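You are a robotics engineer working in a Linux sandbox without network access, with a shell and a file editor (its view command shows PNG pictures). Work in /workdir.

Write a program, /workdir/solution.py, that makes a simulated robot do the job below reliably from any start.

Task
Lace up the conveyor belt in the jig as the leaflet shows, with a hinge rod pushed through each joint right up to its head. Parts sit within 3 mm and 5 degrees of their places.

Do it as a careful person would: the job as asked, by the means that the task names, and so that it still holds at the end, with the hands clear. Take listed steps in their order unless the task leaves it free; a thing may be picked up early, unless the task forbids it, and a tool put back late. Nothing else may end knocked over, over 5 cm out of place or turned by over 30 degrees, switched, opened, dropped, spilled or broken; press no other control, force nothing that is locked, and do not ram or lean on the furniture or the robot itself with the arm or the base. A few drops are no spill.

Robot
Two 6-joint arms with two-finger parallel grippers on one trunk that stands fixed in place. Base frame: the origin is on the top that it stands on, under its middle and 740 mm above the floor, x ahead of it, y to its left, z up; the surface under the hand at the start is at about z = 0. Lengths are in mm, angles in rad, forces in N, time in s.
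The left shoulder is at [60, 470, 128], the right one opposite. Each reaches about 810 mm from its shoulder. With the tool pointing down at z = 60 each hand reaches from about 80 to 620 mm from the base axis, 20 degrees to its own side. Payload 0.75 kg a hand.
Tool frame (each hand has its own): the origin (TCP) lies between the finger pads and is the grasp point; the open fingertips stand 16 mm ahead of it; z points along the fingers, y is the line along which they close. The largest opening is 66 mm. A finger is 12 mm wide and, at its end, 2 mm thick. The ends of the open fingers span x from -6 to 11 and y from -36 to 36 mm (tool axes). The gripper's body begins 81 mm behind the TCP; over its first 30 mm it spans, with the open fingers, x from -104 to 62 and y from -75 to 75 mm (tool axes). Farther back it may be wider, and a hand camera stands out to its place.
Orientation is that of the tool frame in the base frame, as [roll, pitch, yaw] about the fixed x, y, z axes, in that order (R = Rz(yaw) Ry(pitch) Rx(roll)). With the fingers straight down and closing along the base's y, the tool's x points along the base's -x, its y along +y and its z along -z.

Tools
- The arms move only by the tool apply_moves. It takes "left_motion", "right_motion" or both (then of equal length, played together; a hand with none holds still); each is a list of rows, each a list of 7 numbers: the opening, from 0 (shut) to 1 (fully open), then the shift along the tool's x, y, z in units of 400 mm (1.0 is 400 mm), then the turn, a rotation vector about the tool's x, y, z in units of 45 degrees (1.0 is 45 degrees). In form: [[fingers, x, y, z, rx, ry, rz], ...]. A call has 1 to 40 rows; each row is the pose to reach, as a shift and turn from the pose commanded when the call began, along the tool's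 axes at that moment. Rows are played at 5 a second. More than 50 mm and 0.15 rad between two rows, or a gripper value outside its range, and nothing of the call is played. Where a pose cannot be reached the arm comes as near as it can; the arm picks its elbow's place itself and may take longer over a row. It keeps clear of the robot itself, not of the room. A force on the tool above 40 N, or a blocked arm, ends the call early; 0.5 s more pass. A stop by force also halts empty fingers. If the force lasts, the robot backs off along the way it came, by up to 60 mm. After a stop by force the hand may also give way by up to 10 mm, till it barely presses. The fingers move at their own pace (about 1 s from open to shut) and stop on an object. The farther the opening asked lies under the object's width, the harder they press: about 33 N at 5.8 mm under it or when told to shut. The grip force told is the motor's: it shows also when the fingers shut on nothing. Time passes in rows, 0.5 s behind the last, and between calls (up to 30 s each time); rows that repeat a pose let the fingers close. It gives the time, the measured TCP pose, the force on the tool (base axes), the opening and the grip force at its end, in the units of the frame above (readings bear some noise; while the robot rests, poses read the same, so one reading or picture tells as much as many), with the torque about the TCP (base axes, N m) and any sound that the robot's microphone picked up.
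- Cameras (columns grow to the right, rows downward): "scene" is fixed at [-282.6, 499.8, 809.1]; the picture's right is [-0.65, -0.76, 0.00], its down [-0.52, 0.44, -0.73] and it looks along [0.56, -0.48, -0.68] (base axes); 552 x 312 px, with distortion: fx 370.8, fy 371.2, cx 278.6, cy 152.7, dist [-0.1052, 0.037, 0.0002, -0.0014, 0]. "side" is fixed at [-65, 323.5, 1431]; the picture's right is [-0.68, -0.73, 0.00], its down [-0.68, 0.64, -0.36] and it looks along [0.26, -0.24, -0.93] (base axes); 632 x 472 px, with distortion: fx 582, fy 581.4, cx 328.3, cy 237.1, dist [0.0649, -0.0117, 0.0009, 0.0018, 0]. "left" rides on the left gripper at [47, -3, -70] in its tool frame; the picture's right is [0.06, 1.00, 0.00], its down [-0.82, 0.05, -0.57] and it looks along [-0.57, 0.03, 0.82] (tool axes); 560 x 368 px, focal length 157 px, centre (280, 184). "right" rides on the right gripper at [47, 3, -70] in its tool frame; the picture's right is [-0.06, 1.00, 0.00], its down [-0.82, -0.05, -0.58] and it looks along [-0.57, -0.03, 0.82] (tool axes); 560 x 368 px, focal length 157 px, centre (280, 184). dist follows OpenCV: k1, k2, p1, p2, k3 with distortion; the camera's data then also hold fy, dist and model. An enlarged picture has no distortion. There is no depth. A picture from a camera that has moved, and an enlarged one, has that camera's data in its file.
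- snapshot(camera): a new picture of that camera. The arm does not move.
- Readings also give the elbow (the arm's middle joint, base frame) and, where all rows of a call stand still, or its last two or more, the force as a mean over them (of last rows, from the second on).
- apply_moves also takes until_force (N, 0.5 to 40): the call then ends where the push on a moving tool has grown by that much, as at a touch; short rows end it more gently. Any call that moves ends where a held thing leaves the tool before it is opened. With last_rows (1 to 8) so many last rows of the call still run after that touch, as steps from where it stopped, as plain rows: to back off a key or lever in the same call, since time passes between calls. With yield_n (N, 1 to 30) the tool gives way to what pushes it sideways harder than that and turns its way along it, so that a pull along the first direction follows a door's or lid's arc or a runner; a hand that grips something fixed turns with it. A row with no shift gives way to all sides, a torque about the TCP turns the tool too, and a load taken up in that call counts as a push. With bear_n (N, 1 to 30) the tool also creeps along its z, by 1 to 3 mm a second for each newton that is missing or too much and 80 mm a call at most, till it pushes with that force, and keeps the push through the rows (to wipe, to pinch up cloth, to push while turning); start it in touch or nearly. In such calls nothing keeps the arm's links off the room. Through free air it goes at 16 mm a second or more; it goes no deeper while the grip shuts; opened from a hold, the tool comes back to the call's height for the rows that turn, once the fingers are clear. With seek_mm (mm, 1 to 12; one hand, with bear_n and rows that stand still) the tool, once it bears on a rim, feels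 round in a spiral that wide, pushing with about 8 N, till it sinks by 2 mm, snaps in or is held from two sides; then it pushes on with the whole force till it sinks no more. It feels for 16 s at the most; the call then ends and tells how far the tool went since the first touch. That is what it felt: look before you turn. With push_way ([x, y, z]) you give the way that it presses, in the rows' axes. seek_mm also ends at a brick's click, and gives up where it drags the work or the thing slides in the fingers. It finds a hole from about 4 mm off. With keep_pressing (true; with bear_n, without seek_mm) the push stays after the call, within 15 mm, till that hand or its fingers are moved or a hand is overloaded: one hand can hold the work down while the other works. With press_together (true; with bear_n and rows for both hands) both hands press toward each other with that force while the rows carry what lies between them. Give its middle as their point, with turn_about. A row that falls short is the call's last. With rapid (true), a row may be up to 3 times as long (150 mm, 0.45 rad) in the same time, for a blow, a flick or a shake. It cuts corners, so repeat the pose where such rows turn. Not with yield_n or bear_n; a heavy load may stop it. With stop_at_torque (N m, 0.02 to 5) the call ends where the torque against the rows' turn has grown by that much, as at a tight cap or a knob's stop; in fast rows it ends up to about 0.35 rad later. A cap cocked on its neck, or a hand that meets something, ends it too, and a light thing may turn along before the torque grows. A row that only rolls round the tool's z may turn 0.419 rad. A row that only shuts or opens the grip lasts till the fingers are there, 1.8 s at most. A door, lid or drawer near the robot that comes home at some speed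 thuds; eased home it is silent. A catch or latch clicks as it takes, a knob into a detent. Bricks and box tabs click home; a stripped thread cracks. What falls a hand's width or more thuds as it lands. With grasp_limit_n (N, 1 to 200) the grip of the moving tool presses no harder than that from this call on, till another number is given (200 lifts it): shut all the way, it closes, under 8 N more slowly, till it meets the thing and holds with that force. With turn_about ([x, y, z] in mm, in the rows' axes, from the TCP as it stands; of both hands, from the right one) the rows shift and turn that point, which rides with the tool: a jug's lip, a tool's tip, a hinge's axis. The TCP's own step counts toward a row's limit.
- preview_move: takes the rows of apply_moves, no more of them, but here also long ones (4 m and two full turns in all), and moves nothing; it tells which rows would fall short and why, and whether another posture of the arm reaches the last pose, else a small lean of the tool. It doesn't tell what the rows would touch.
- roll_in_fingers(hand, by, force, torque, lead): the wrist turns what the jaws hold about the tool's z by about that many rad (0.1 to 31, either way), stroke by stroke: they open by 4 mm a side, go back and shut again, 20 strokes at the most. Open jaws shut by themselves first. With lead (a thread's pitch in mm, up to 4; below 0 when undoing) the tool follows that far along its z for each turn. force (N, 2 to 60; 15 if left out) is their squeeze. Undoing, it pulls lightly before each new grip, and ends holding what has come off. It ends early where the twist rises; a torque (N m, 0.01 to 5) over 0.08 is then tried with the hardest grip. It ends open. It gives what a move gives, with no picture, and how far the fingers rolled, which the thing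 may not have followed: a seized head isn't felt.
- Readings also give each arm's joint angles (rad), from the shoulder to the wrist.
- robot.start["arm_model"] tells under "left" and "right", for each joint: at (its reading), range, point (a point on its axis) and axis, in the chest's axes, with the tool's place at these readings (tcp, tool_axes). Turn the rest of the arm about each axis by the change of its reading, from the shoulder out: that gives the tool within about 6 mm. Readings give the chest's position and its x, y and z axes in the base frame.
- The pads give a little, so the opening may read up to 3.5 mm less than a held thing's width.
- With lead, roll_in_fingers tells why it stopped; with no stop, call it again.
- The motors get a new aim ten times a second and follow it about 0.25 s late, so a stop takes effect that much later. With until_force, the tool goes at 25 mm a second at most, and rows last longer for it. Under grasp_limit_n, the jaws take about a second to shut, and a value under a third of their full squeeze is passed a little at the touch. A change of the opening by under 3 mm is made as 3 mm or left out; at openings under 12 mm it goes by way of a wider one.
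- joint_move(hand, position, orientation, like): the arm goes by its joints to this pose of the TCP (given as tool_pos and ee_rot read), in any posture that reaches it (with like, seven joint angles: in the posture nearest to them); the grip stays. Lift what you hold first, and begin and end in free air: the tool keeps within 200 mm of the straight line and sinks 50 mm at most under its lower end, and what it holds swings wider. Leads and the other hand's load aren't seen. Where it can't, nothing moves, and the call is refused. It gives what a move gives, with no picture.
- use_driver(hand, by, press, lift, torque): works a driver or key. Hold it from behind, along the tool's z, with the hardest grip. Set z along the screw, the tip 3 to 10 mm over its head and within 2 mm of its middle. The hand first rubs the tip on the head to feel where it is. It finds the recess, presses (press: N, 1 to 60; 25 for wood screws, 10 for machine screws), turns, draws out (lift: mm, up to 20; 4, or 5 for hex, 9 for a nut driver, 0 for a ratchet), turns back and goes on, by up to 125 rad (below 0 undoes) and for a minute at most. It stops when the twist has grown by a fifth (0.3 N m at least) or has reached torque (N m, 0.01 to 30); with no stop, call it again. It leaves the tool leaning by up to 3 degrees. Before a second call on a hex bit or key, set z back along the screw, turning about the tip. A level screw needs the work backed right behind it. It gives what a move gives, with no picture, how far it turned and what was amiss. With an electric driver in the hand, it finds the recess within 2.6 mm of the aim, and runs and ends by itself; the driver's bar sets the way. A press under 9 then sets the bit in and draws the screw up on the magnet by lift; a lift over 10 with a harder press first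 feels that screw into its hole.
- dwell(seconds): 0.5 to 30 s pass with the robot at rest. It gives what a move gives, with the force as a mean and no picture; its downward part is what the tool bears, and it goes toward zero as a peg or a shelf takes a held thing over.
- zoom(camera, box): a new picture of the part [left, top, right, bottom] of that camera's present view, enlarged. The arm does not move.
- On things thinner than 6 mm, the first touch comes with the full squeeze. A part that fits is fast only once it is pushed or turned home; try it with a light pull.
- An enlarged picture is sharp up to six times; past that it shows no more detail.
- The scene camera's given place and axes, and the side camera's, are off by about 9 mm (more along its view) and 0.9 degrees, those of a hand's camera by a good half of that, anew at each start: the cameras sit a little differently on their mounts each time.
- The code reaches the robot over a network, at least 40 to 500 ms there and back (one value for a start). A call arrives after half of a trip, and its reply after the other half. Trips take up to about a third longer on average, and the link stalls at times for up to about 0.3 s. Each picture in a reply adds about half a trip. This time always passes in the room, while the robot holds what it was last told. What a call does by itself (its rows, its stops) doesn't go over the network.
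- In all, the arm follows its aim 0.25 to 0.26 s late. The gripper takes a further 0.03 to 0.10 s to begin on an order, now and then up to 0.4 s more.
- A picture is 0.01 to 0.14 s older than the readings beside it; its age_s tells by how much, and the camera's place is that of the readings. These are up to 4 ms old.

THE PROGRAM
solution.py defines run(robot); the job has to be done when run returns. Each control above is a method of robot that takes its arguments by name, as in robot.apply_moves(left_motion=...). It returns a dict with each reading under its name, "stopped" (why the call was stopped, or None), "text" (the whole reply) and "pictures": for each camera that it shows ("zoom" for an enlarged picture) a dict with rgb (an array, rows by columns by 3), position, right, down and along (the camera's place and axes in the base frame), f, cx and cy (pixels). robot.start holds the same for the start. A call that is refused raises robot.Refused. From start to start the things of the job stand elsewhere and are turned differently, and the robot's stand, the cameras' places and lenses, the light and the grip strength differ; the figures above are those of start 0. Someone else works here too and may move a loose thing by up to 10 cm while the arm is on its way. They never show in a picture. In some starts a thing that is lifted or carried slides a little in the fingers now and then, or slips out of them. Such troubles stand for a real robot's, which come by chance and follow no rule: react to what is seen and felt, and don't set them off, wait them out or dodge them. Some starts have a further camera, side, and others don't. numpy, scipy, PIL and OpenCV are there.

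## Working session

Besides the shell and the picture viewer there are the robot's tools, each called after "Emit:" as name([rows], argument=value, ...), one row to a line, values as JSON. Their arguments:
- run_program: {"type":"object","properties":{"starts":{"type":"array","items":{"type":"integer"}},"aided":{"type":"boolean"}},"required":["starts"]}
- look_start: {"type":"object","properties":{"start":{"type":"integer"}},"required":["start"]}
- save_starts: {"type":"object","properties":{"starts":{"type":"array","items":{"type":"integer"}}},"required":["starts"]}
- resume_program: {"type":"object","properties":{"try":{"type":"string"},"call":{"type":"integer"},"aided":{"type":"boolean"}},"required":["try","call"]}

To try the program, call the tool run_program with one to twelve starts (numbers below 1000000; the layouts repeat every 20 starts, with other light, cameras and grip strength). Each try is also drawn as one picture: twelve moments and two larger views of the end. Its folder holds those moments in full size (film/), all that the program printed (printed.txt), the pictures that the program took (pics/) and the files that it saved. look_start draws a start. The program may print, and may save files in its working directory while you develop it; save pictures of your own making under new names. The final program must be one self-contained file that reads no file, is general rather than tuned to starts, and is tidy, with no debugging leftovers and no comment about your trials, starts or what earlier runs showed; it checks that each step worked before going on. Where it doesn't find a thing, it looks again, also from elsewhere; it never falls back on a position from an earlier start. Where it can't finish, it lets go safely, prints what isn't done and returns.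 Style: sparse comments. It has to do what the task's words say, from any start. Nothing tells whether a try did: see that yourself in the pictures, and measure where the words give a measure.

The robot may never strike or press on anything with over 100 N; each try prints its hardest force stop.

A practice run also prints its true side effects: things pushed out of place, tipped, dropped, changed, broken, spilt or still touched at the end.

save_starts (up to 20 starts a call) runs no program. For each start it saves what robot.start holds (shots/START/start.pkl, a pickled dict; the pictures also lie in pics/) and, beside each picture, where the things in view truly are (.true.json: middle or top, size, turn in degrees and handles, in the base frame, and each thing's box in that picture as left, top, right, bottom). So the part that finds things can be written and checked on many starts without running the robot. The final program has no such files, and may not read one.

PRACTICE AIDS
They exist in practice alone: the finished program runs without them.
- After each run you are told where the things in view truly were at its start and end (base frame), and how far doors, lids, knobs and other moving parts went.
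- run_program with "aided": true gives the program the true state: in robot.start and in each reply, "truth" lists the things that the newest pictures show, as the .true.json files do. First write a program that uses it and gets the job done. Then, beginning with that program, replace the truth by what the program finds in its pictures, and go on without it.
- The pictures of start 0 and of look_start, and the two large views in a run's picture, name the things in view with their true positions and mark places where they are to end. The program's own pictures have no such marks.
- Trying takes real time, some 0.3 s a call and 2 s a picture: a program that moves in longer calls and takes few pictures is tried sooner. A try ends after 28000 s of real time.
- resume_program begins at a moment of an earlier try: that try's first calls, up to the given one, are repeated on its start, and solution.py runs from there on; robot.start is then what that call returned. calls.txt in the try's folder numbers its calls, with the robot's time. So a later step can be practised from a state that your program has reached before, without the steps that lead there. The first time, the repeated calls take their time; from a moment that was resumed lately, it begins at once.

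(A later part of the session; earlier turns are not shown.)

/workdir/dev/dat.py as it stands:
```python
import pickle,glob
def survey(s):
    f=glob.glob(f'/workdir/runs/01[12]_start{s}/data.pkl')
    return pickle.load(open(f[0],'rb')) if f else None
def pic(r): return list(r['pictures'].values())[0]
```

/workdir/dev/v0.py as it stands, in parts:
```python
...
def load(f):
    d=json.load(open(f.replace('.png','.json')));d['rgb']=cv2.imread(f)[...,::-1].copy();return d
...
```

```bash
cd /workdir && cat src/d_arm.py src/e_job.py src/z_debug.py
```

```text
# ---------------------------------------------------------------- the arms

FRICTION_LAG = np.array([4, 9, 6, 2.5, 2, 5]) * 1e-3
REACH = 600.0


class Setback(Exception):
    """A step did not work out; it may be tried again."""


def reported_pose(reply, side):
    T = shift(*reply[side + "_tool_pos"])
    T[:3, :3] = Rotation.from_euler("xyz", reply[side + "_ee_rot"]).as_matrix()
    return T


def reported_camera(picture):
    T = shift(*picture["position"])
    T[:3, :3] = Rotation.from_matrix(np.transpose([picture[k] for k in ("right", "down", "along")])).as_matrix()
    return T


def wrap(angle):
    return (angle + np.pi) % (2 * np.pi) - np.pi


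def heading_of(T):
    return np.arctan2(-T[0, 1], T[1, 1])


class Arm:
    def __init__(self, robot, world, side):
        self.robot, self.world, self.side = robot, world, side
        self.offset, self.wander = world.block(JOINT_OFFSET ** 2), world.block(JOINT_DRIFT ** 2)
        self.note(robot.start)
        self.nominal = inv(reported_pose(robot.start, side)) @ reported_camera(robot.start["pictures"][side])
        self.focal, self.size = robot.start["pictures"][side]["f"], robot.start["pictures"][side]["rgb"].shape[:2]
        self.mount, self.q_seen = self.nominal, self.q
        self.command, self.synced = forward(self.q, side), False
        self.sag, self.opening = np.array([0, 0.012, 0, 0, 0, 0]), OPEN
        self.held, self.hold = None, None

    def note(self, reply):
        self.q, self.width = joints(reported_pose(reply, self.side), self.side), reply[self.side + "_grip_width"]

    def misreading(self):
        return self.world.x[self.offset] + self.world.x[self.wander]

    def tool(self, q=None):
        return forward((self.q if q is None else q) + self.misreading(), self.side)

    def slack(self, T):
        """How far a pose is from the arm's limits, roughly in mm."""
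        q, wrist = joints(T, self.side), wrist_of(T, self.side)
        return min(REACH - norm(wrist), norm(wrist[:2]) - 130, 200 * (2.9 - abs(q[5])), 200 * (2.08 - q[4]),
                   200 * (q[4] - 0.3), 200 * (1.17 - q[1] + self.misreading()[1]), 200 * (2.95 - q[2]))

    def between(self, A, B, pace):
        """Poses from A to B, turning the way round that the last joint allows."""
        swing = [joints(T, self.side)[0] for T in (A, B)]
        spin = wrap(heading_of(B) - swing[1]) - wrap(heading_of(A) - swing[0]) + swing[1] - swing[0]
        tilt = twist(inv(turn(2, spin) @ A) @ B)[3:]
        count = int(max(norm(B[:3, 3] - A[:3, 3]) / pace, np.hypot(spin, norm(tilt)) / 0.1)) + 1
        poses = []
        for t in np.arange(1, count + 1) / count:
            T = turn(2, t * spin) @ A @ pose(r=t * tilt)
            T[:3, 3] = (1 - t) * A[:3, 3] + t * B[:3, 3]
            wrist = wrist_of(T, self.side)
            T[:2, 3] -= wrist[:2] * max(0, 1 - np.sqrt(max(REACH ** 2 - wrist[2] ** 2, 1)) / norm(wrist[:2]))
            poses.append(T)
        return poses

    def play(self, commands):
        for k in range(0, len(commands), 24):
            rows = [[self.opening / OPEN, *twist(inv(self.command) @ T) / np.repeat([400, np.pi / 4], 3)]
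                    for T in commands[k:k + 24]]
            reply = self.robot.apply_moves(**{self.side + "_motion": np.array(rows).tolist()})
            self.command = commands[k:k + 24][-1]
            self.note(reply)
            if reply["stopped"] or "short" in reply["text"]:
                self.command, self.synced = forward(self.q - self.sag, self.side), False
                raise Setback(f"the {self.side} arm was stopped")

    def move(self, *poses, pace=30, learn=0.7):
        """Moves through true poses. The commands lead by the joints' friction lag and allow for their sag."""
        path = [self.tool()]
        for T in poses:
            path += self.between(path[-1], T, pace)
        Q = np.array([joints(T, self.side) for T in path]) - self.misreading()
        lead, commands = np.zeros(6), []
        for before, q in zip(Q, Q[1:]):
            lead = np.clip(lead + (q - before) / 0.0015, -1, 1)
            commands.append(forward(q + lead * FRICTION_LAG - self.sag, self.side))
        self.play(commands + commands[-1:])
        LOG.append(('move', self.side, pace, learn, Q, lead, self.sag.copy(), self.q, self.held is not None))  #D
        self.sag += learn * np.clip(self.q - Q[-1], -0.02, 0.02)
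        return self.tool()[:3, 3] - poses[-1][:3, 3]

    def synchronise(self):
        """Rows count from the commanded pose, which only an absolute move makes known."""
        if not self.synced:
            target = forward(self.q - self.sag, self.side)
            self.note(self.robot.joint_move(hand=self.side, position=target[:3, 3].tolist(),
                                            orientation=Rotation.from_matrix(target[:3, :3]).as_euler("xyz").tolist()))
            self.command, self.synced = target, True

    def fingers(self, opening):
        self.opening = opening
        self.play([self.command] * 2)

    def picture(self, around=None, scale=1.0):
        """A picture; enlarged about a point in the tool's frame if one is given."""
        if around is None:
            picture = self.robot.snapshot(camera=self.side)["pictures"][self.side]
        else:
            p, size = apply(inv(self.mount), around), np.array(self.size[::-1])
            corner = np.clip(p[:2] / p[2] * self.focal + size / 2 - size / scale / 2, 0, size - size / scale)
            picture = self.robot.zoom(camera=self.side, box=np.r_[corner, corner + size / scale].tolist())["pictures"]["zoom"]
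        view = View(picture, picture["f"] / self.focal)
        view.arm, view.q = self, joints(reported_camera(picture) @ inv(self.nominal), self.side)
        view.hidden = cv2.dilate(view.paint(inv(self.mount), finger_parts(self.width)), np.ones((3, 3)))
        self.world.drift(self.wander, norm(view.q - self.q_seen))
        self.q_seen = view.q
        SHOTS.append((view, picture))  #D
        return view

    def calibrate(self):
        self.mount, share = camera_mount(self.picture([0, 0, 0], 2.3), self.side, self.width)
        return share > 0.8

    def check_hold(self, view):
        """Measures where the held thing sits in the hand."""
        M0, parts, hidden = inv(self.mount) @ self.hold, self.held.parts, view.hidden
        fit = Fit(view, lambda M: view.outline(M, parts, hidden), self.held.colour, M0, spread(3, 0.05), reaches=(12, 8, 5, 3, 2))
        say('hold', f'{fit.share:.2f} n {fit.count:.0f}', twist(inv(M0) @ fit.M) * [1, 1, 1, 57, 57, 57], 'w', self.width); FITS.append((view, fit))  #D
        if fit.share < 0.6:
            raise Setback("the part is not in the hand as it was")
        self.hold = self.mount @ fit.M
        view.hidden = hidden | cv2.dilate(view.paint(fit.M, parts), np.ones((3, 3)))
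        return fit


# ---------------------------------------------------------------- the job

def depth_in(points, T, low, high):
    """Least distance from points to a box in frame T; below zero inside it."""
    gap = np.maximum(low - apply(inv(T), points), apply(inv(T), points) - high)
    return np.min(norm(np.maximum(gap, 0), axis=1) + np.minimum(gap.max(1), 0))


def hand_points(opening):
    w = opening / 2
    layers = [((-2, 8), (w + 2,), 16), ((-6, 12), (w + 7,), 4), ((-10, 14), (w, w + 14), -8),
              ((-16, 16), (w, w + 25, w + 48), -24), ((-28, 0, 28), (0, 30, w + 48), -55),
              ((-104, -70, -35, 0, 35, 62), (0, 38, 75), -81), ((-104, -50, 0, 62), (0, 75), -111), ((40, 70), (22,), -62),
              ((-40, 40), (40,), -160)]
    return np.array([[x, s * y, z] for xs, ys, z in layers for x in xs for y in ys for s in (1, -1)], float)


class Job:
    def __init__(self, robot):
        self.robot, self.world = robot, Map()
        self.arms = {side: Arm(robot, self.world, side) for side in SIDES}
        self.belt = {}

    # ------------------------------------------------------------ looking

    def look(self, arm, discover=False, around=None, scale=1.0):
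        view, world = arm.picture(around, scale), self.world
        if arm.held:
            arm.check_hold(view)
        for thing in sorted(world.things, key=lambda t: norm(world.relative(view, t)[:3, 3])):
            world.track(view, thing)
        if discover:
            world.discover_modules(view)
            if arm.side == "right":
                world.discover_rods(view, RACK_Z)
        shown(self, view)  #D
        return view

    def loose(self, *kinds):
        return [t for t in self.world.things if t.kind in kinds and t.slot is None]

    def slot(self, k):
        return self.world.pose(self.world.jig) @ shift(-PITCH * k)

    def park(self, arm):
        s = SIDES[arm.side]
        self.travel(arm, fingers_at(300, 400 * s, 260, -s * np.pi / 2, -0.17))

    def survey(self):
        left, right = self.arms.values()
        for arm in (left, right):
            arm.synchronise()
            arm.calibrate()
        for arm, places in ((right, [(320, -400, 260, 90), (320, -210, 240, 90)]),
                            (left, [(300, 400, 260, -90), (300, 220, 260, -90), (330, 20, 170, -180)])):
            for x, y, z, heading in places:
                self.travel(arm, fingers_at(x, y, z, np.radians(heading), -0.2))
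                self.look(arm, discover=True)
            if arm is right:
                self.park(arm)
        say('map', *[f'{t.kind}{desc(self.world.pose(t))[[0, 1, 5]].round()}{t.fin:.0f}' for t in self.world.things])  #D

    # ------------------------------------------------------------ keeping clear

    def clearance(self, points, skip=None):
        """Least distance from points to what stands about; the leaflet's place is only known roughly."""
        world, gaps = self.world, [np.inf]
        for thing in world.things:
            if thing is not skip and thing.kind != "rod":
                T = world.pose(thing)
                gaps.append(depth_in(points, T, [-27, -HALF_LENGTH, -30], [27, HALF_LENGTH, THICK]))
                if thing.kind == "flight" or (thing.slot is None and thing.fin > -10):
                    gaps.append(depth_in(points, T, FIN.min(0), FIN.max(0)))
        gaps.append(np.min(norm(points[:, :2], axis=1) - np.where(points[:, 2] < 130, 55, 35)))
        for s in (1, -1):
            gaps.append(np.min(norm(points[:, :2] - [60, 470 * s], axis=1) - np.where(points[:, 2] < 60, 115, 70)))
        if world.jig:
            J = world.pose(world.jig)
            gaps.append(depth_in(points, J, [-237, 76.5, -40], [55, 90, 15]))
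            gaps.append(depth_in(points, J, [-237, -82, -40], [55, 90, -3]))
            gaps.append(8 + 0.3 * depth_in(points, J @ shift(55, 0, -PLATE_Z) @ turn(1, 0.47), [0, -350, 0], [200, 195, 300]))
            gaps.append(8 + 0.3 * (250 - apply(inv(J), points)[:, 0].max()))
        return min(gaps)

    def travel(self, arm, goal):
        """Goes to a pose by way of free air, turning where there is room."""
        here, body = arm.tool(), hand_points(arm.opening)
        if arm.held:
            body = np.vstack([body, apply(arm.hold, np.vstack(arm.held.parts)[::7])])
        lowest = [apply(T, body)[:, 2].min() for T in (here, goal)]
        routes = []
        for height in (60, 95):
            A, B = (shift(z=max(0, height - low)) @ T for T, low in zip((here, goal), lowest))
            routes.append([A, B])
            for x, y in ((270, 230), (330, 330)):
                hub = [shift(x - T[0, 3], y * SIDES[arm.side] - T[1, 3]) @ T for T in (A, B)]
                routes += [[A, hub[0], B], [A, hub[1], B], [A, *hub, B]]
        scores = []
        for route in routes:
            path = [T for A, B in zip(route, route[1:]) for T in arm.between(A, B, 30)]
            gaps = [min(self.clearance(apply(T, body)), 10 + arm.slack(T)) for T in path]
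            scores.append(min(gaps) - min(12, gaps[-1], self.clearance(apply(route[0], body))) + 0.01 * np.mean(np.minimum(gaps, 30)))
            if scores[-1] > -1:
                break
        say('route', np.round(scores, 1))  #D
        return arm.move(*routes[int(np.argmax(scores))], goal)

    # ------------------------------------------------------------ modules

    def choose_grip(self, modules, k):
        """The module, arm and grip on a knuckle with the most room, here and in the jig."""
        options = []
        for module in modules:
            for arm in self.arms.values():
                for flip in (np.eye(4), HALF_TURN):
                    for y, lean, cost in [(y, lean, a + b) for y, a in ((9.5, 0), (-28.5, 5), (47.5, 8))
                                          for lean, b in ((15, 0), (24, 3), (9, 4))]:
                        grip = fingers_at(-21, y, 4, np.pi, -np.radians(lean))
                        pick, place = self.world.pose(module) @ flip @ grip, self.slot(k) @ grip
                        slack = min(arm.slack(T) for T in (pick, shift(z=50) @ pick, place, shift(-22, 0, 35) @ place))
                        if slack < -5:
                            continue
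                        room = min(self.clearance(apply(pick, hand_points(36)), module),
                                   self.clearance(apply(shift(-22) @ place, hand_points(20)[16:])))
                        options.append((min(room, 15) * 2 + min(slack, 25) - cost - 3 * (arm.side == "right")
                                        - 4 * max(0, 4 - room), module, arm, flip, grip, room, slack))
        if not options:
            raise Setback("no module is within reach")
        best = max(options, key=lambda o: o[0])
        say('grip', best[2].side, desc(self.world.pose(best[1]) @ best[3])[[0, 1, 5]], desc(best[4]), f'room {best[5]:.0f} slack {best[6]:.0f}')  #D
        return best[1:5]

    def pick_module(self, k):
        world = self.world
        module, arm, flip, grip = self.choose_grip(self.loose("flight" if k in FLIGHT_SLOTS else "flat"), k)
        for other in self.arms.values():
            if other is not arm and other.tool()[1, 3] * SIDES[other.side] < 350:
                self.park(other)
        arm.opening = 36
        self.travel(arm, shift(z=55) @ world.pose(module) @ flip @ grip)
        view = self.look(arm)
        if module.seen is not view:
            raise Setback("the module is not where it was")
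        back = shift(-4, 0, 22)
        e = arm.move(world.pose(module) @ flip @ back @ grip, pace=10)
        view = self.look(arm)
        e2 = arm.move(world.pose(module) @ flip @ grip, pace=6)
        say('pick err', e, e2, 'fingers at', apply(inv(world.pose(module) @ flip) @ arm.tool(), [FINGER_X, 0, FINGER_Z]))  #D
        arm.fingers(0)
        arm.held, arm.hold = module, inv(arm.tool()) @ world.pose(module) @ flip
        world.things.remove(module)
        arm.move(shift(z=15) @ arm.tool(), pace=8)
        self.look(arm)
        return arm

    def place_module(self, arm, k):
        world, module = self.world, arm.held
        last = self.belt.get(k - 1, world.jig)

        def at(x, y, z):
            return world.pose(last) @ shift(x - PITCH, y, z) @ inv(arm.hold)

        def offset():
            return twist(inv(world.pose(last) @ shift(-PITCH)) @ arm.tool() @ arm.hold) * [1, 1, 1, 57.3, 57.3, 57.3]

        self.travel(arm, at(-28, -2, 28))
        self.look(arm)
        say('hover', offset())  #D
        arm.move(at(-34, -2, 5), pace=8)
        self.look(arm)
        say('low', offset())  #D
        for x in (-28, -22):
            arm.move(at(x, -0.5, 2.5), pace=3)
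            say('run', offset())  #D
        self.look(arm)
        say('seen', offset())  #D
        for x, z in ((-18, 0.5), (-12, 0), (-5, 0), (1, 0)):
            arm.move(at(x, 0, z), pace=3, learn=0.5 if x < -15 else 0)
            say('slide', offset())  #D
        T = arm.tool() @ arm.hold
        arm.fingers(30)
        arm.held, module.slot, self.belt[k] = None, k, module
        world.put(module, world.pose(last) @ shift(-PITCH), spread((3, 2, 0.3), (0.004, 0.004, 0.02)))
        world.things.append(module)
        arm.move(shift(-3, 0, 20) @ arm.tool(), shift(-5, 0, 70) @ arm.tool(), pace=10)
        self.look(arm)
        say('placed', module.seen is SHOTS[-1][0], desc(inv(self.slot(k)) @ world.pose(module)))  #D


def run(robot):
    job = Job(robot)
    job.survey()
    for k in range(1, 6):
        job.place_module(job.pick_module(k), k)


import pickle, traceback, os
np.set_printoptions(suppress=True, linewidth=200, precision=1)
LOG, SHOTS, FITS, LINES, REPLIES = [], [], [], [], []
SAVE = True
def say(*a):
    LINES.append(' '.join(str(x) for x in a))
def desc(T): return np.r_[T[:3,3],Rotation.from_matrix(T[:3,:3]).as_euler('xyz',degrees=True)].round(2)
_measure = Map.measure
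def measure(self, view, thing, start=None):
    fit = _measure(self, view, thing, start); FITS.append((view, fit))
    view.__dict__.setdefault('notes', []).append(f"{thing.kind}{thing.slot if thing.slot is not None else ''}{'*' if start is not None else ''}:{fit.share:.2f}/{fit.count:.0f}" + (f"/s{fit.surprise:.1f}" if fit.share else ''))
    return fit
Map.measure = measure
def shown(job, view):
    n = len(SHOTS); im = SHOTS[-1][1]['rgb'][..., ::-1].copy()
    say(f'  [{n}]', view.arm.side[0], *getattr(view, 'notes', []))
    for v, f in FITS:
        if v is view and f.share:
            for u, g in zip(v.pixels(apply(f.M, f.points)), f.good):
                cv2.circle(im, tuple(np.round(u * 16).astype(int).tolist()), 8, (0, 255, 0) if g else (0, 0, 255), -1, cv2.LINE_AA, 4)
    cv2.putText(im, str(n), (5, 360), 0, .7, (0, 255, 255), 2)
    if SAVE: cv2.imwrite(f'v{n:03d}.jpg', im, [cv2.IMWRITE_JPEG_QUALITY, 92])
    FITS.clear(); SHOTS[-1] = (view, None)
    if len(SHOTS) > 1: SHOTS[-2] = None
class Tap:
    def __init__(s, robot): s.r = robot; s.start = robot.start; s.Refused = robot.Refused; REPLIES.append(('start', {}, robot.start))
    def __getattr__(s, name):
        def call(**kw):
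            r = getattr(s.r, name)(**kw); REPLIES.append((name, kw, r))
            if name == 'apply_moves' and (r['stopped'] or 'short' in r['text']): say('STOP', len(REPLIES) - 1, r['stopped'], r['text'][:300])
            return r
        return call
_run = run
def run(robot):
    try: _run(Tap(robot))
    except Exception: say(traceback.format_exc()); print('EXC', traceback.format_exc()[-300:])
    finally:
        open('log.txt', 'w').write('\n'.join(LINES) + '\n'); pickle.dump((REPLIES, LOG), open('rec.pkl', 'wb'))
```

```bash
cd /workdir && cat runs/013_start1/log.txt | head -150; ls runs/013_start1; cat mont.py; cat dev/load.py
```

```text
route [59.5]
  [3] r rod*:1.00/43/s0.3 rod*:0.99/42/s0.2 rod*:1.00/43/s0.2 rod*:1.00/44/s0.2 rod*:1.00/43/s0.2
route [46.6]
  [4] r rod:0.98/74/s1.0 rod:0.99/76/s0.5 rod:0.98/73/s0.4 rod:0.99/77/s0.7 rod:0.99/78/s0.8 end*:0.08/3/s1.9 flat*:0.16/8/s0.8 end*:0.90/20/s0.5 flat*:0.06/5/s0.9 flight*:0.08/6/s2.8
route [51.3]
route [54.6]
  [5] l flat*:0.99/90/s0.4 flat*:0.88/45/s0.2 flat*:0.86/24/s0.4 flight*:0.71/21/s1.0 flat*:0.90/43/s0.2 flat*:0.80/22/s0.3 flight*:0.81/23/s0.3
route [36.6]
  [6] l flat:0.98/76/s0.7 flat:1.00/79/s1.0 end0:0.75/15/s1.4 end0*:0.75/15/s1.4 flat*:0.84/74/s1.1 flat*:0.00/0 flight*:0.00/0 flight*:0.83/85/s1.2 flat*:0.45/8/s0.6 flight*:0.25/5/s0.2
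route [35.5]
  [7] l end0:0.72/53/s0.9 end0*:0.72/53/s0.9 flat:0.96/39/s1.4 flat:0.98/127/s2.1 flight:1.00/64/s0.7 rod:0.88/57/s0.4 rod:0.90/61/s0.3 rod:0.95/68/s0.4 rod:0.97/61/s0.5 flat:0.78/32/s0.9
map rod[ 241. -337.   79.]0 rod[ 276. -344.   79.]0 rod[ 311. -351.   79.]0 rod[ 380. -364.   79.]0 rod[ 346. -357.   79.]0 end[406.   7.  -0.]0 flight[297. 436. 123.]100 flat[359. 232.  -0.]-111 flat[268. 204. 173.]-109 flat[177. 271.  10.]-58 flight[452. 298.  -3.]34
grip left [297.3 435.5 123. ] [-27.9   9.5  18.7 180.  -15.   -0. ] room 25 slack 80
route [5.5]
  [8] l flight:0.90/190/s1.3 flat:0.87/63/s1.9 flat:1.00/50/s0.4 flight:0.87/63/s1.2
  [9] l flight:0.89/261/s1.1 flat:0.88/60/s2.0 flat:0.96/59/s0.6 flight:0.96/41/s1.0
pick err [0.2 0.1 2. ] [ 0.4 -0.  -1. ] fingers at [-21.3   9.1   3. ]
hold 0.76 n 308 [-0.1  0.2 -0.3 -0.2 -0.  -0.2] w 17.8
  [10] l flat:1.00/44/s0.6 flight:1.00/29/s0.9
route [2.8]
hold 0.72 n 290 [-0.1  0.1  0.1 -0.  -0.1 -0. ] w 17.8
  [11] l end0:0.85/133/s0.8 flat:1.00/42/s0.9 flat:1.00/76/s1.2 rod:1.00/27/s0.8 rod:0.00/0 rod*:0.00/0
hover [-31.   -4.7  24.4  -0.2  -0.2  -0.5]
hold 0.71 n 283 [-0.  0. -0.  0.  0.  0.] w 17.8
  [12] l end0:0.72/81/s1.4 end0*:0.72/82/s1.4 flat:1.00/72/s1.3
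low [-33.2  -1.1   4.1   0.4   0.2   0.1]
run [-28.    0.4   2.1   0.3   0.1   0.2]
run [-23.3  -0.4   1.3  -0.    0.1   0.2]
hold 0.70 n 281 [ 0.   0.  -0.  -0.1 -0.   0. ] w 17.8
  [13] l end0:0.71/124/s1.0 end0*:0.71/124/s1.0 flat:0.99/77/s0.4
seen [-23.1  -0.6   1.1  -0.1   0.2   0.2]
slide [-18.6   0.5  -0.   -0.    0.1  -0.4]
slide [-12.1   0.5   0.4   0.2  -0.1  -0.1]
slide [-5.8  0.5 -0.1  0.2 -0.1  0.1]
slide [ 1.3  0.4  0.   0.2 -0.2  0.1]
  [14] l flight1:0.81/66/s0.6 end0:1.00/11/s0.3 flat:1.00/134/s0.8 rod:0.98/52/s0.4 rod:0.95/36/s0.6 rod:0.89/16/s0.8
placed True [ 0.   0.6 -0.  -0.  -0.1  0.2]
grip left [357.4 231.3  -0.1] [-27.9   9.5  18.7 180.  -15.   -0. ] room 17 slack 71
route [6.3]
  [15] l flat:0.93/183/s0.9 flat:0.97/60/s0.7 flight:0.91/84/s0.9 flat:0.89/70/s0.8
  [16] l flat:0.92/239/s0.6 flat:0.92/63/s0.9 flat:0.93/82/s1.0
pick err [ 1.3 -1.6  5.4] [ 0.6 -0.5  1.1] fingers at [-20.3   8.8   5.1]
hold 0.91 n 312 [ 0.6  0.7 -0.7 -0.3 -0.2 -0.3] w 17.5
  [17] l flat:1.00/54/s0.8
route [-1.3  3.4]
hold 0.89 n 305 [ 0.   0.   0.1 -0.  -0.1  0. ] w 17.5
  [18] l flight1:0.74/104/s0.7 flight1*:0.74/104/s0.7 flat:0.98/80/s1.0 rod:1.00/19/s0.7
hover [-33.1   1.3  22.1   0.8   0.1  -0.3]
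hold 0.86 n 296 [ 0.   0.   0.   0.  -0.1  0. ] w 17.5
  [19] l flight1:0.71/81/s0.8 flight1*:0.71/81/s0.8 flat:1.00/47/s0.9 rod:1.00/13/s0.3
low [-31.9  -4.6   7.2  -0.4  -0.3   0.4]
run [-27.8  -1.    2.2  -0.1   0.1   0. ]
run [-23.4   0.1   2.5   0.4   0.1  -0. ]
hold 0.85 n 293 [-0.   0.   0.   0.   0.1 -0. ] w 17.5
  [20] l flight1:0.72/122/s0.6 flight1*:0.72/121/s0.6 flat:1.00/49/s0.6
seen [-23.6  -0.2   2.4   0.4   0.2  -0.1]
slide [-17.   -0.3   1.5  -0.1   0.   -0.2]
slide [-14.3   0.1   0.3   0.1  -0.2  -0.2]
slide [-5.4 -0.   0.2  0.2 -0.2 -0.1]
slide [ 0.9 -0.2 -0.3  0.2 -0.4 -0.2]
  [21] l flat2:0.85/73/s0.6 flight1:0.70/18/s0.9 flight1*:0.70/18/s0.9 end0:1.00/12/s0.5 flat:0.95/69/s0.8 rod:0.00/0 rod*:0.00/0 rod:0.98/54/s1.4 rod:0.96/38/s0.4 rod:0.90/20/s0.2
placed True [-0.2  0.8 -0.1 -0.  -0.1  0.1]
grip left [266.3 202.4 173.4] [-27.9   9.5  18.7 180.  -15.   -0. ] room 24 slack 104
route [20.6]
  [22] l flat:0.94/189/s0.7 flat:0.89/74/s0.4
  [23] l flat:0.94/259/s0.2
pick err [ 0.9 -2.2  3.9] [-0.3 -1.3  1.1] fingers at [-20.9  10.9   5.1]
hold 0.91 n 299 [ 0.3  1.7 -0.6 -0.1 -0.  -0.4] w 17.5
  [24] l
route [2.6]
hold 0.86 n 282 [-0.1 -0.  -0.  -0.1 -0.  -0. ] w 17.5
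  [25] l flat2:0.82/95/s0.6 rod:1.00/23/s0.9
hover [-26.5  -2.5  29.3  -0.6  -0.6   0.2]
hold 0.88 n 292 [-0.   0.1  0.  -0.  -0.  -0. ] w 17.5
  [26] l flat2:0.72/86/s1.0 flat2*:0.71/84/s0.9
low [-33.   -1.8   6.8  -0.1   0.2   0.2]
run [-28.3  -0.4   3.2   0.2   0.2  -0.1]
run [-21.9   0.    0.8   0.3  -0.2  -0.1]
hold 0.83 n 275 [-0.  0. -0. -0.  0.  0.] w 17.5
  [27] l flat2:0.69/129/s0.6 flat2*:0.69/129/s0.6
seen [-21.8  -0.3   0.6   0.2  -0.1  -0.1]
slide [-19.4  -0.1   0.2   0.1   0.2  -0.1]
slide [-12.3  -0.3  -0.1  -0.1   0.1   0. ]
slide [-7.8 -0.2 -0.3 -0.2 -0.  -0.3]
slide [-1.8 -0.2 -0.5 -0.2 -0.  -0.3]
  [28] l flat3:0.83/75/s0.9 flat2:1.00/17/s0.4 flight1:1.00/17/s0.5 rod:0.98/58/s0.5 rod:0.96/42/s1.0 rod:0.92/24/s0.8 rod:0.00/0 rod*:0.00/0
placed True [-2.3  1.1 -0.2 -0.1 -0.1 -0.1]
grip left [450.5 297.4  -2.6] [-27.9   9.5  18.7 180.  -15.   -0. ] room 20 slack 55
route [5.6]
  [29] l flight:0.90/177/s0.9 flat:0.95/69/s0.7
  [30] l flight:0.88/262/s0.6 flat:0.96/49/s0.8
pick err [ 1.3 -0.5  1.7] [1.2 1.1 1. ] fingers at [-19.9  10.6   5. ]
hold 0.78 n 308 [ 1.1  1.8 -0.3 -0.2 -0.  -0.5] w 17.5
  [31] l flat:0.91/28/s0.6
route [2.5]
hold 0.77 n 303 [ 0. -0.  0.  0. -0.  0.] w 17.5
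  [32] l flat3:0.76/118/s0.8 flat:0.98/44/s0.6
hover [-30.    3.7  26.2   0.6  -0.2  -0. ]
hold 0.74 n 293 [-0.   0.1  0.1  0.   0.1  0. ] w 17.5
  [33] l flat3:0.69/90/s0.6 flat3*:0.69/90/s0.6
low [-32.2  -5.4   8.7  -0.3  -0.2   0.1]
run [-27.9  -0.5   0.7  -0.2   0.1   0.1]
run [-22.1  -0.4   3.5   0.    0.    0.1]
hold 0.72 n 286 [ 0.   0.  -0.  -0.1 -0.   0. ] w 17.5
  [34] l flat3:0.64/118/s1.1 flat3*:0.65/119/s1.1
seen [-22.1  -0.4   3.5  -0.   -0.    0.2]
slide [-17.4  -0.2   0.8  -0.    0.1  -0.1]
slide [-12.1  -0.3   0.4  -0.    0.1   0. ]
slide [-6.6 -0.2 -0.  -0.1 -0.  -0.1]
slide [-0.7 -0.2 -0.1  0.  -0.  -0.2]
  [35] l flight4:0.83/72/s0.6 flat3:1.00/18/s0.7 flat2:1.00/18/s0.5 flat:1.00/49/s0.9 rod:0.93/44/s0.9 rod:0.93/27/s0.8 rod:0.00/0 rod*:0.00/0
placed True [-4.   0.8 -0.3 -0.1 -0.1 -0.3]
grip left [174.2 269.8  10.7] [-26.4   9.5  19.4 180.   -9.   -0. ] room -2 slack 76
route [16.5]
  [36] l flat:0.90/197/s1.3
  [37] l flat:0.91/265/s1.0
pick err [ 0.8 -2.6  2.1] [ 0.9  1.  -1. ] fingers at [-19.9  10.3   3. ]
hold 0.89 n 311 [ 0.7  1.1 -0.5 -0.3 -0.3 -0.3] w 17.5
  [38] l
route [0.2]
hold 0.91 n 318 [-0.  -0.1  0.1  0.2  0.1 -0. ] w 17.5
  [39] l flight4:0.66/82/s0.3 flight4*:0.66/82/s0.3
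hover [-32.6   0.7  19.5   1.2   0.4  -0.1]
hold 0.91 n 318 [-0.   0.1  0.  -0.1 -0.   0. ] w 17.5
  [40] l
low [-33.7  -5.    6.8  -0.2  -0.2  -0.2]
run [-27.8  -0.8   2.1   0.1   0.1  -0.2]
run [-23.6  -0.8   2.5  -0.    0.2  -0.2]
hold 0.89 n 311 [-0.  -0.   0.1  0.   0.1  0. ] w 17.5
  [41] l flight4:0.67/111/s0.6 flight4*:0.67/112/s0.6
seen [-24.1  -1.2   3.1  -0.    0.4  -0. ]
slide [-18.   -1.    1.6  -0.4   0.   -0. ]
slide [-13.8  -1.1   1.2  -0.3  -0.2  -0.2]
slide [-8.7 -0.9  0.9 -0.5 -0.2 -0.2]
slide [-2.3 -0.7  0.5 -0.4 -0.2 -0.2]
  [42] l flat5:0.93/100/s0.8 flight4:0.69/40/s1.4 flight4*:0.50/36/s2.2 flat3:1.00/10/s0.3 rod:0.80/13/s0.8
placed True [-7.   1.  -0.4 -0.1 -0.1 -0.6]
calls.txt
film
film.png
log.txt
pics
printed.txt
rec.pkl
solution.py
v003.jpg
v004.jpg
v005.jpg
v006.jpg
v007.jpg
v008.jpg
v009.jpg
v010.jpg
v011.jpg
v012.jpg
v013.jpg
v014.jpg
v015.jpg
v016.jpg
v017.jpg
v018.jpg
v019.jpg
v020.jpg
v021.jpg
v022.jpg
v023.jpg
v024.jpg
v025.jpg
v026.jpg
v027.jpg
v028.jpg
v029.jpg
v030.jpg
v031.jpg
v032.jpg
v033.jpg
v034.jpg
v035.jpg
v036.jpg
v037.jpg
v038.jpg
v039.jpg
v040.jpg
v041.jpg
v042.jpg
import sys,cv2,numpy as np
def mont(files,out,cols=3,scale=1.0):
    ims=[cv2.imread(f) if isinstance(f,str) else f for f in files]
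    ims=[cv2.resize(i,None,fx=scale,fy=scale,interpolation=cv2.INTER_CUBIC if scale>1 else cv2.INTER_AREA) for i in ims]
    h=max(i.shape[0] for i in ims); w=max(i.shape[1] for i in ims)
    rows=(len(ims)+cols-1)//cols
    G=np.zeros((rows*h,cols*w,3),np.uint8)
    for k,i in enumerate(ims):
        G[k//cols*h:k//cols*h+i.shape[0],k%cols*w:k%cols*w+i.shape[1]]=i
    cv2.imwrite(out,G)
if __name__=='__main__':
    mont(sys.argv[4:],sys.argv[1],int(sys.argv[2]),float(sys.argv[3]))
import glob,sys
sys.path.insert(0,'/workdir');sys.path.insert(0,'/workdir/dev')
exec(''.join(open(f).read() for f in sorted(glob.glob('/workdir/src/[a-y]_*.py'))))
from dat import *
from mont import mont
np.set_printoptions(suppress=True,linewidth=200,precision=2)
def Tof(r,side):
    T=np.eye(4);T[:3,3]=r[side+'_tool_pos'];T[:3,:3]=Rotation.from_euler('xyz',r[side+'_ee_rot']).as_matrix();return T
def desc(T): return np.r_[T[:3,3],Rotation.from_matrix(T[:3,:3]).as_euler('xyz',degrees=True)].round(2)
def contour(im,mask,col,k=1):
    m=cv2.resize(mask,None,fx=k,fy=k,interpolation=cv2.INTER_NEAREST)
    cv2.drawContours(im,cv2.findContours(m,cv2.RETR_LIST,cv2.CHAIN_APPROX_NONE)[0],-1,col,1)
def dots(im,v,f,k=1):
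    for u,g in zip(v.pixels(apply(f.M,f.points)),f.good): cv2.circle(im,tuple(np.round(((u+.5)*k-.5)*16).astype(int)),12,(0,255,0) if g else (0,0,255),-1,cv2.LINE_AA,4)
def verbose():
    m0=Map.measure
    def m(s,view,thing,start=None):
        f=m0(s,view,thing,start);print('   ',thing.kind,desc(s.pose(thing))[[0,1,5]].round(),'start' if start is not None else '',f'share {f.share:.2f} n {f.count:.0f}',f'sur {f.surprise:.1f} swell {f.swell:.2f}' if f.share else '',f'exp {s.exposed(view,thing):.2f} fin {thing.fin:.0f}');return f
    Map.measure=m
```

View /workdir/start0/pics/000_side.png

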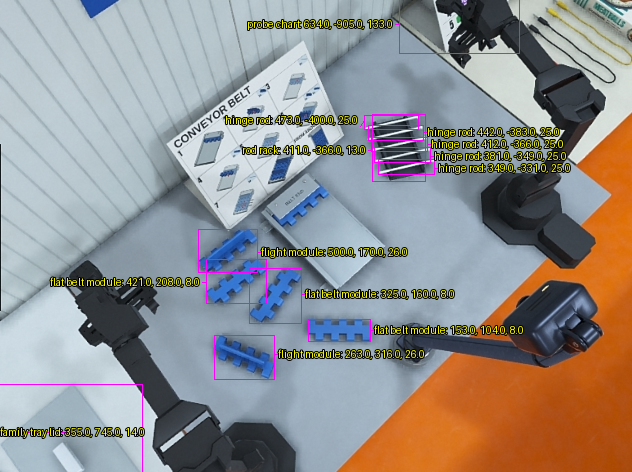

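```bash
cd /workdir && export OPENBLAS_NUM_THREADS=1 && python mont.py pics/m1.png 2 1.6 runs/013_start1/v013.jpg runs/013_start1/v027.jpg runs/013_start1/v041.jpg runs/013_start1/v042.jpg && echo ok
```

```text
ok
```

View /workdir/pics/m1.png

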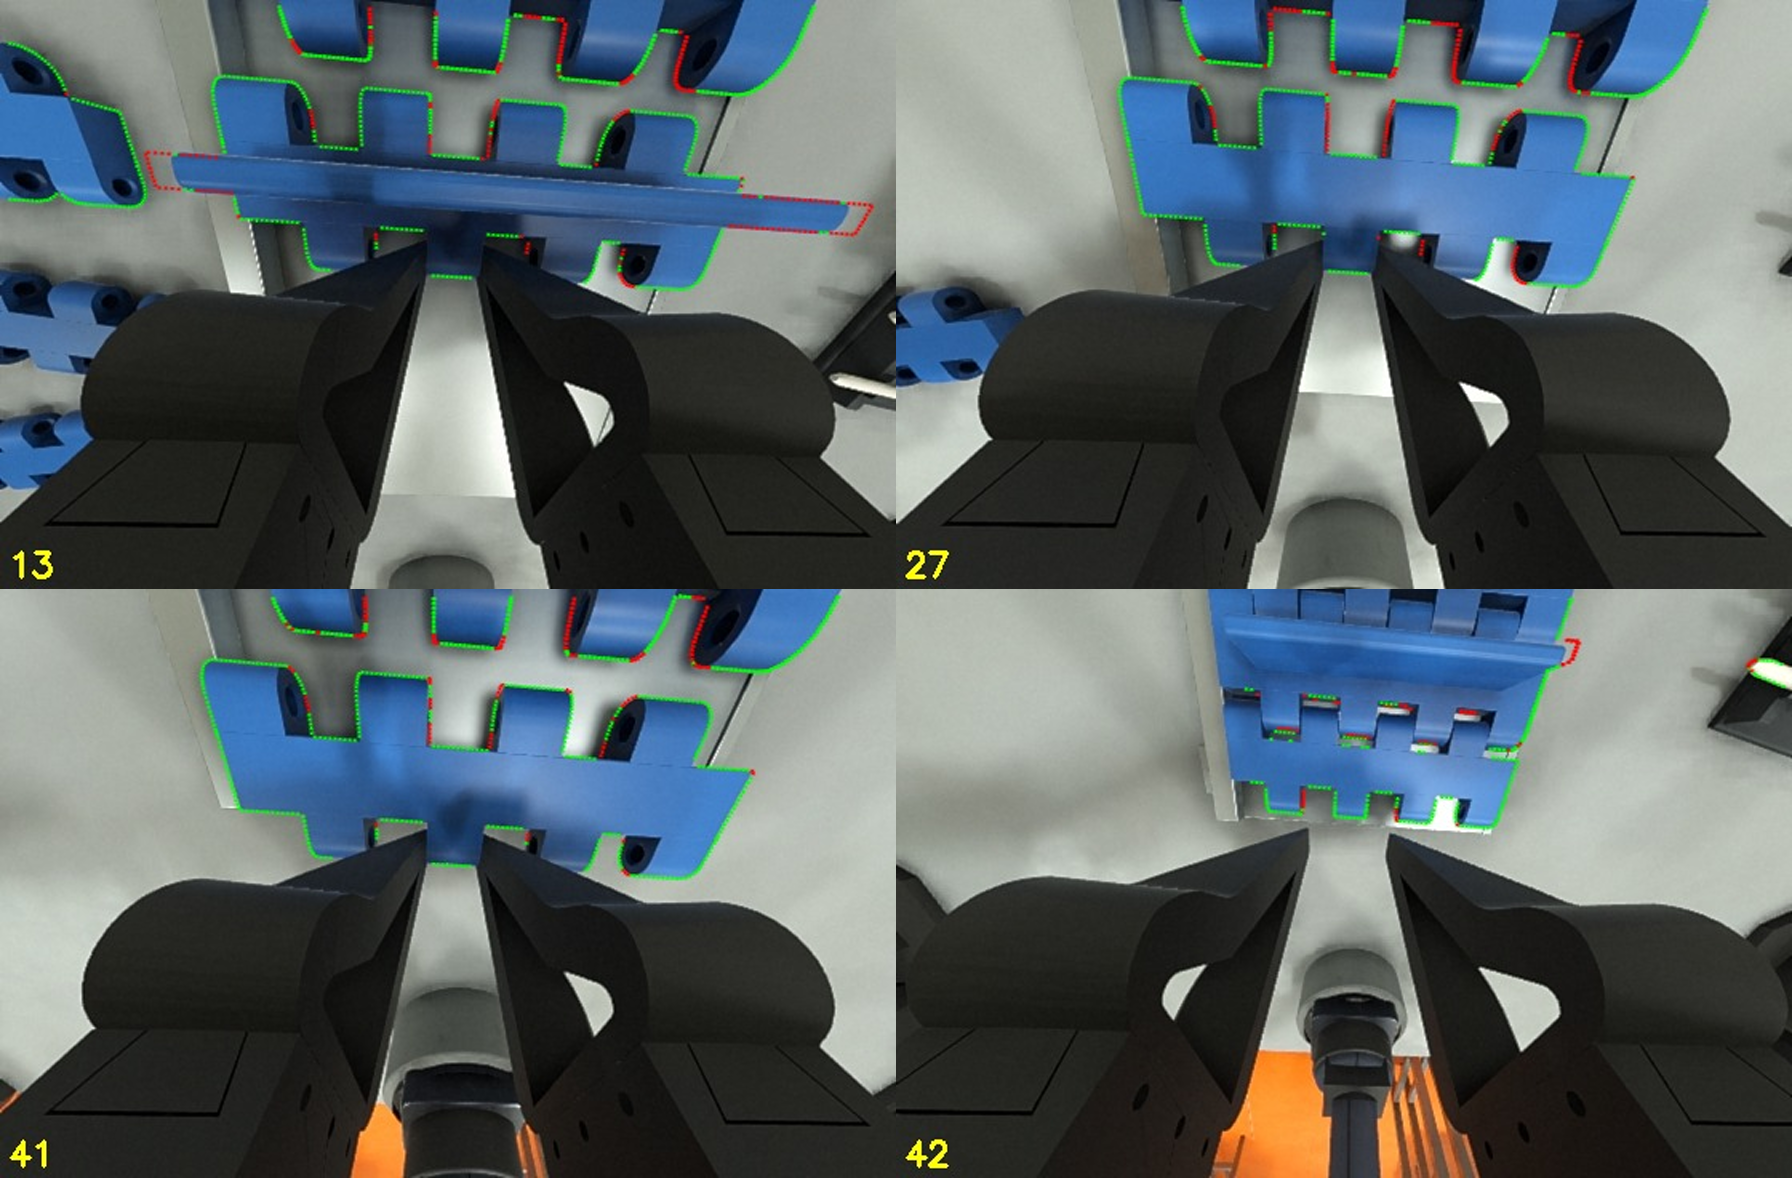

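```bash
cd /workdir && export OPENBLAS_NUM_THREADS=1 && cat dev/dat.py; ls shots/0 shots/0/pics; python - <<'E'
import json,glob
for s in range(20):
    f=sorted(glob.glob(f'shots/{s}/pics/*.true.json'))
    seen={}
    for g in f:
        d=json.load(open(g))
        for t in (d if isinstance(d,list) else d.get('things',[])):
            seen[(t['name'],tuple(t.get('middle',t.get('top'))))]=t
    if s==0: print([ (k[0]) for k in seen]); print([v for k,v in seen.items() if 'rack' in k[0] or 'jig' in k[0]])
    print(s,[(k[0],k[1],v.get('turn_deg',v.get('turn'))) for k,v in seen.items() if 'rack' in k[0] or 'jig' in k[0] or 'end' in k[0]])
E
```

```text
import pickle,glob
def survey(s):
    f=glob.glob(f'/workdir/runs/01[12]_start{s}/data.pkl')
    return pickle.load(open(f[0],'rb')) if f else None
def pic(r): return list(r['pictures'].values())[0]
shots/0:
pics
start.pkl

shots/0/pics:
000_left.json
000_left.png
000_left.true.json
000_right.json
000_right.png
000_right.true.json
000_scene.json
000_scene.png
000_scene.true.json
000_side.json
000_side.png
000_side.true.jsonTraceback (most recent call last):
  File "<stdin>", line 8, in <module>
TypeError: 'NoneType' object is not iterable
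```

```bash
cd /workdir && export OPENBLAS_NUM_THREADS=1 && python - <<'E'
import json,glob
d=json.load(open('shots/0/pics/000_side.true.json'))
print(type(d), (d.keys() if isinstance(d,dict) else len(d)))
L=d if isinstance(d,list) else d['things']
for t in L:
    if 'rack' in t['name'] or 'jig' in t['name'] or 'rod' in t['name']: print(t)
E
```

```text
<class 'dict'> dict_keys(['time_s', 'things'])
{'name': 'hinge rod', 'centre': [349.0, -331.0, 25.0], 'size': [10.0, 10.0, 155.0], 'yaw': -29.0, 'tilt': 90, 'foot_top_z': [19.0, 31.0], 'box': [378, 159, 434, 174]}
{'name': 'hinge rod', 'centre': [381.0, -349.0, 25.0], 'size': [10.0, 10.0, 155.0], 'yaw': 151.0, 'tilt': 90, 'foot_top_z': [19.0, 31.0], 'box': [374, 147, 430, 162]}
{'name': 'hinge rod', 'centre': [412.0, -366.0, 25.0], 'size': [10.0, 10.0, 155.0], 'yaw': 151.0, 'tilt': 90, 'foot_top_z': [19.0, 31.0], 'box': [371, 137, 427, 151]}
{'name': 'hinge rod', 'centre': [442.0, -383.0, 25.0], 'size': [10.0, 10.0, 155.0], 'yaw': 151.0, 'tilt': 90, 'foot_top_z': [19.0, 31.0], 'box': [368, 125, 423, 140]}
{'name': 'hinge rod', 'centre': [473.0, -400.0, 25.0], 'size': [10.0, 10.0, 155.0], 'yaw': 151.0, 'tilt': 90, 'foot_top_z': [19.0, 31.0], 'box': [364, 115, 418, 129]}
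{'name': 'rod rack', 'centre': [411.0, -366.0, 13.0], 'size': [100.0, 180.0, 26.0], 'yaw': -119.0, 'tilt': 0, 'foot_top_z': [0.0, 26.0], 'box': [372, 114, 425, 181]}
```

```bash
cd /workdir && export OPENBLAS_NUM_THREADS=1 && python - <<'E'
import json,glob,pickle,sys
sys.path.insert(0,'dev')
from dat import *
import numpy as np
for s in range(20):
    seen={}
    for g in sorted(glob.glob(f'shots/{s}/pics/*.true.json'))+sorted(glob.glob(f'shots/{s+20}/pics/*.true.json')):
        for t in json.load(open(g))['things']: seen[t['name']]=t
    d=survey(s)
    if d:
        for t in d[0]: seen.setdefault(t['name'],t)
    if s==0: print(list(seen))
    print(s,[(k,v['centre'],v['yaw']) for k,v in seen.items() if 'rack' in k or 'jig' in k or 'end' in k])
E
```

```text
['flight module', 'hinge rod', 'flat belt module', 'rod rack', 'family tray lid', 'probe chart', 'leaflet']
0 [('rod rack', [411.0, -366.0, 13.0], -119.0)]
1 [('rod rack', [326.0, -276.0, 13.0], -101.0)]
2 [('rod rack', [333.0, -277.0, 13.0], -101.0)]
3 [('rod rack', [289.0, -213.0, 13.0], -79.0)]
4 [('rod rack', [396.0, -279.0, 13.0], -99.0)]
5 [('rod rack', [355.0, -407.0, 13.0], -70.0)]
6 [('rod rack', [347.0, -244.0, 13.0], -70.0)]
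7 [('rod rack', [265.0, -349.0, 13.0], -104.0)]
8 [('rod rack', [282.0, -310.0, 13.0], -75.0)]
9 [('rod rack', [216.0, -307.0, 13.0], -64.0)]
10 [('rod rack', [315.0, -449.0, 13.0], -72.0)]
11 [('rod rack', [239.0, -277.0, 13.0], -99.0)]
12 [('rod rack', [318.0, -449.0, 13.0], -96.0)]
13 [('rod rack', [267.0, -243.0, 13.0], -104.0)]
14 [('rod rack', [288.0, -431.0, 13.0], -121.0)]
15 [('rod rack', [346.0, -332.0, 13.0], -125.0)]
16 [('rod rack', [271.0, -369.0, 13.0], -62.0)]
17 [('rod rack', [378.0, -251.0, 13.0], -82.0)]
18 [('rod rack', [255.0, -336.0, 13.0], -76.0)]
19 [('rod rack', [344.0, -310.0, 13.0], -52.0)]
```

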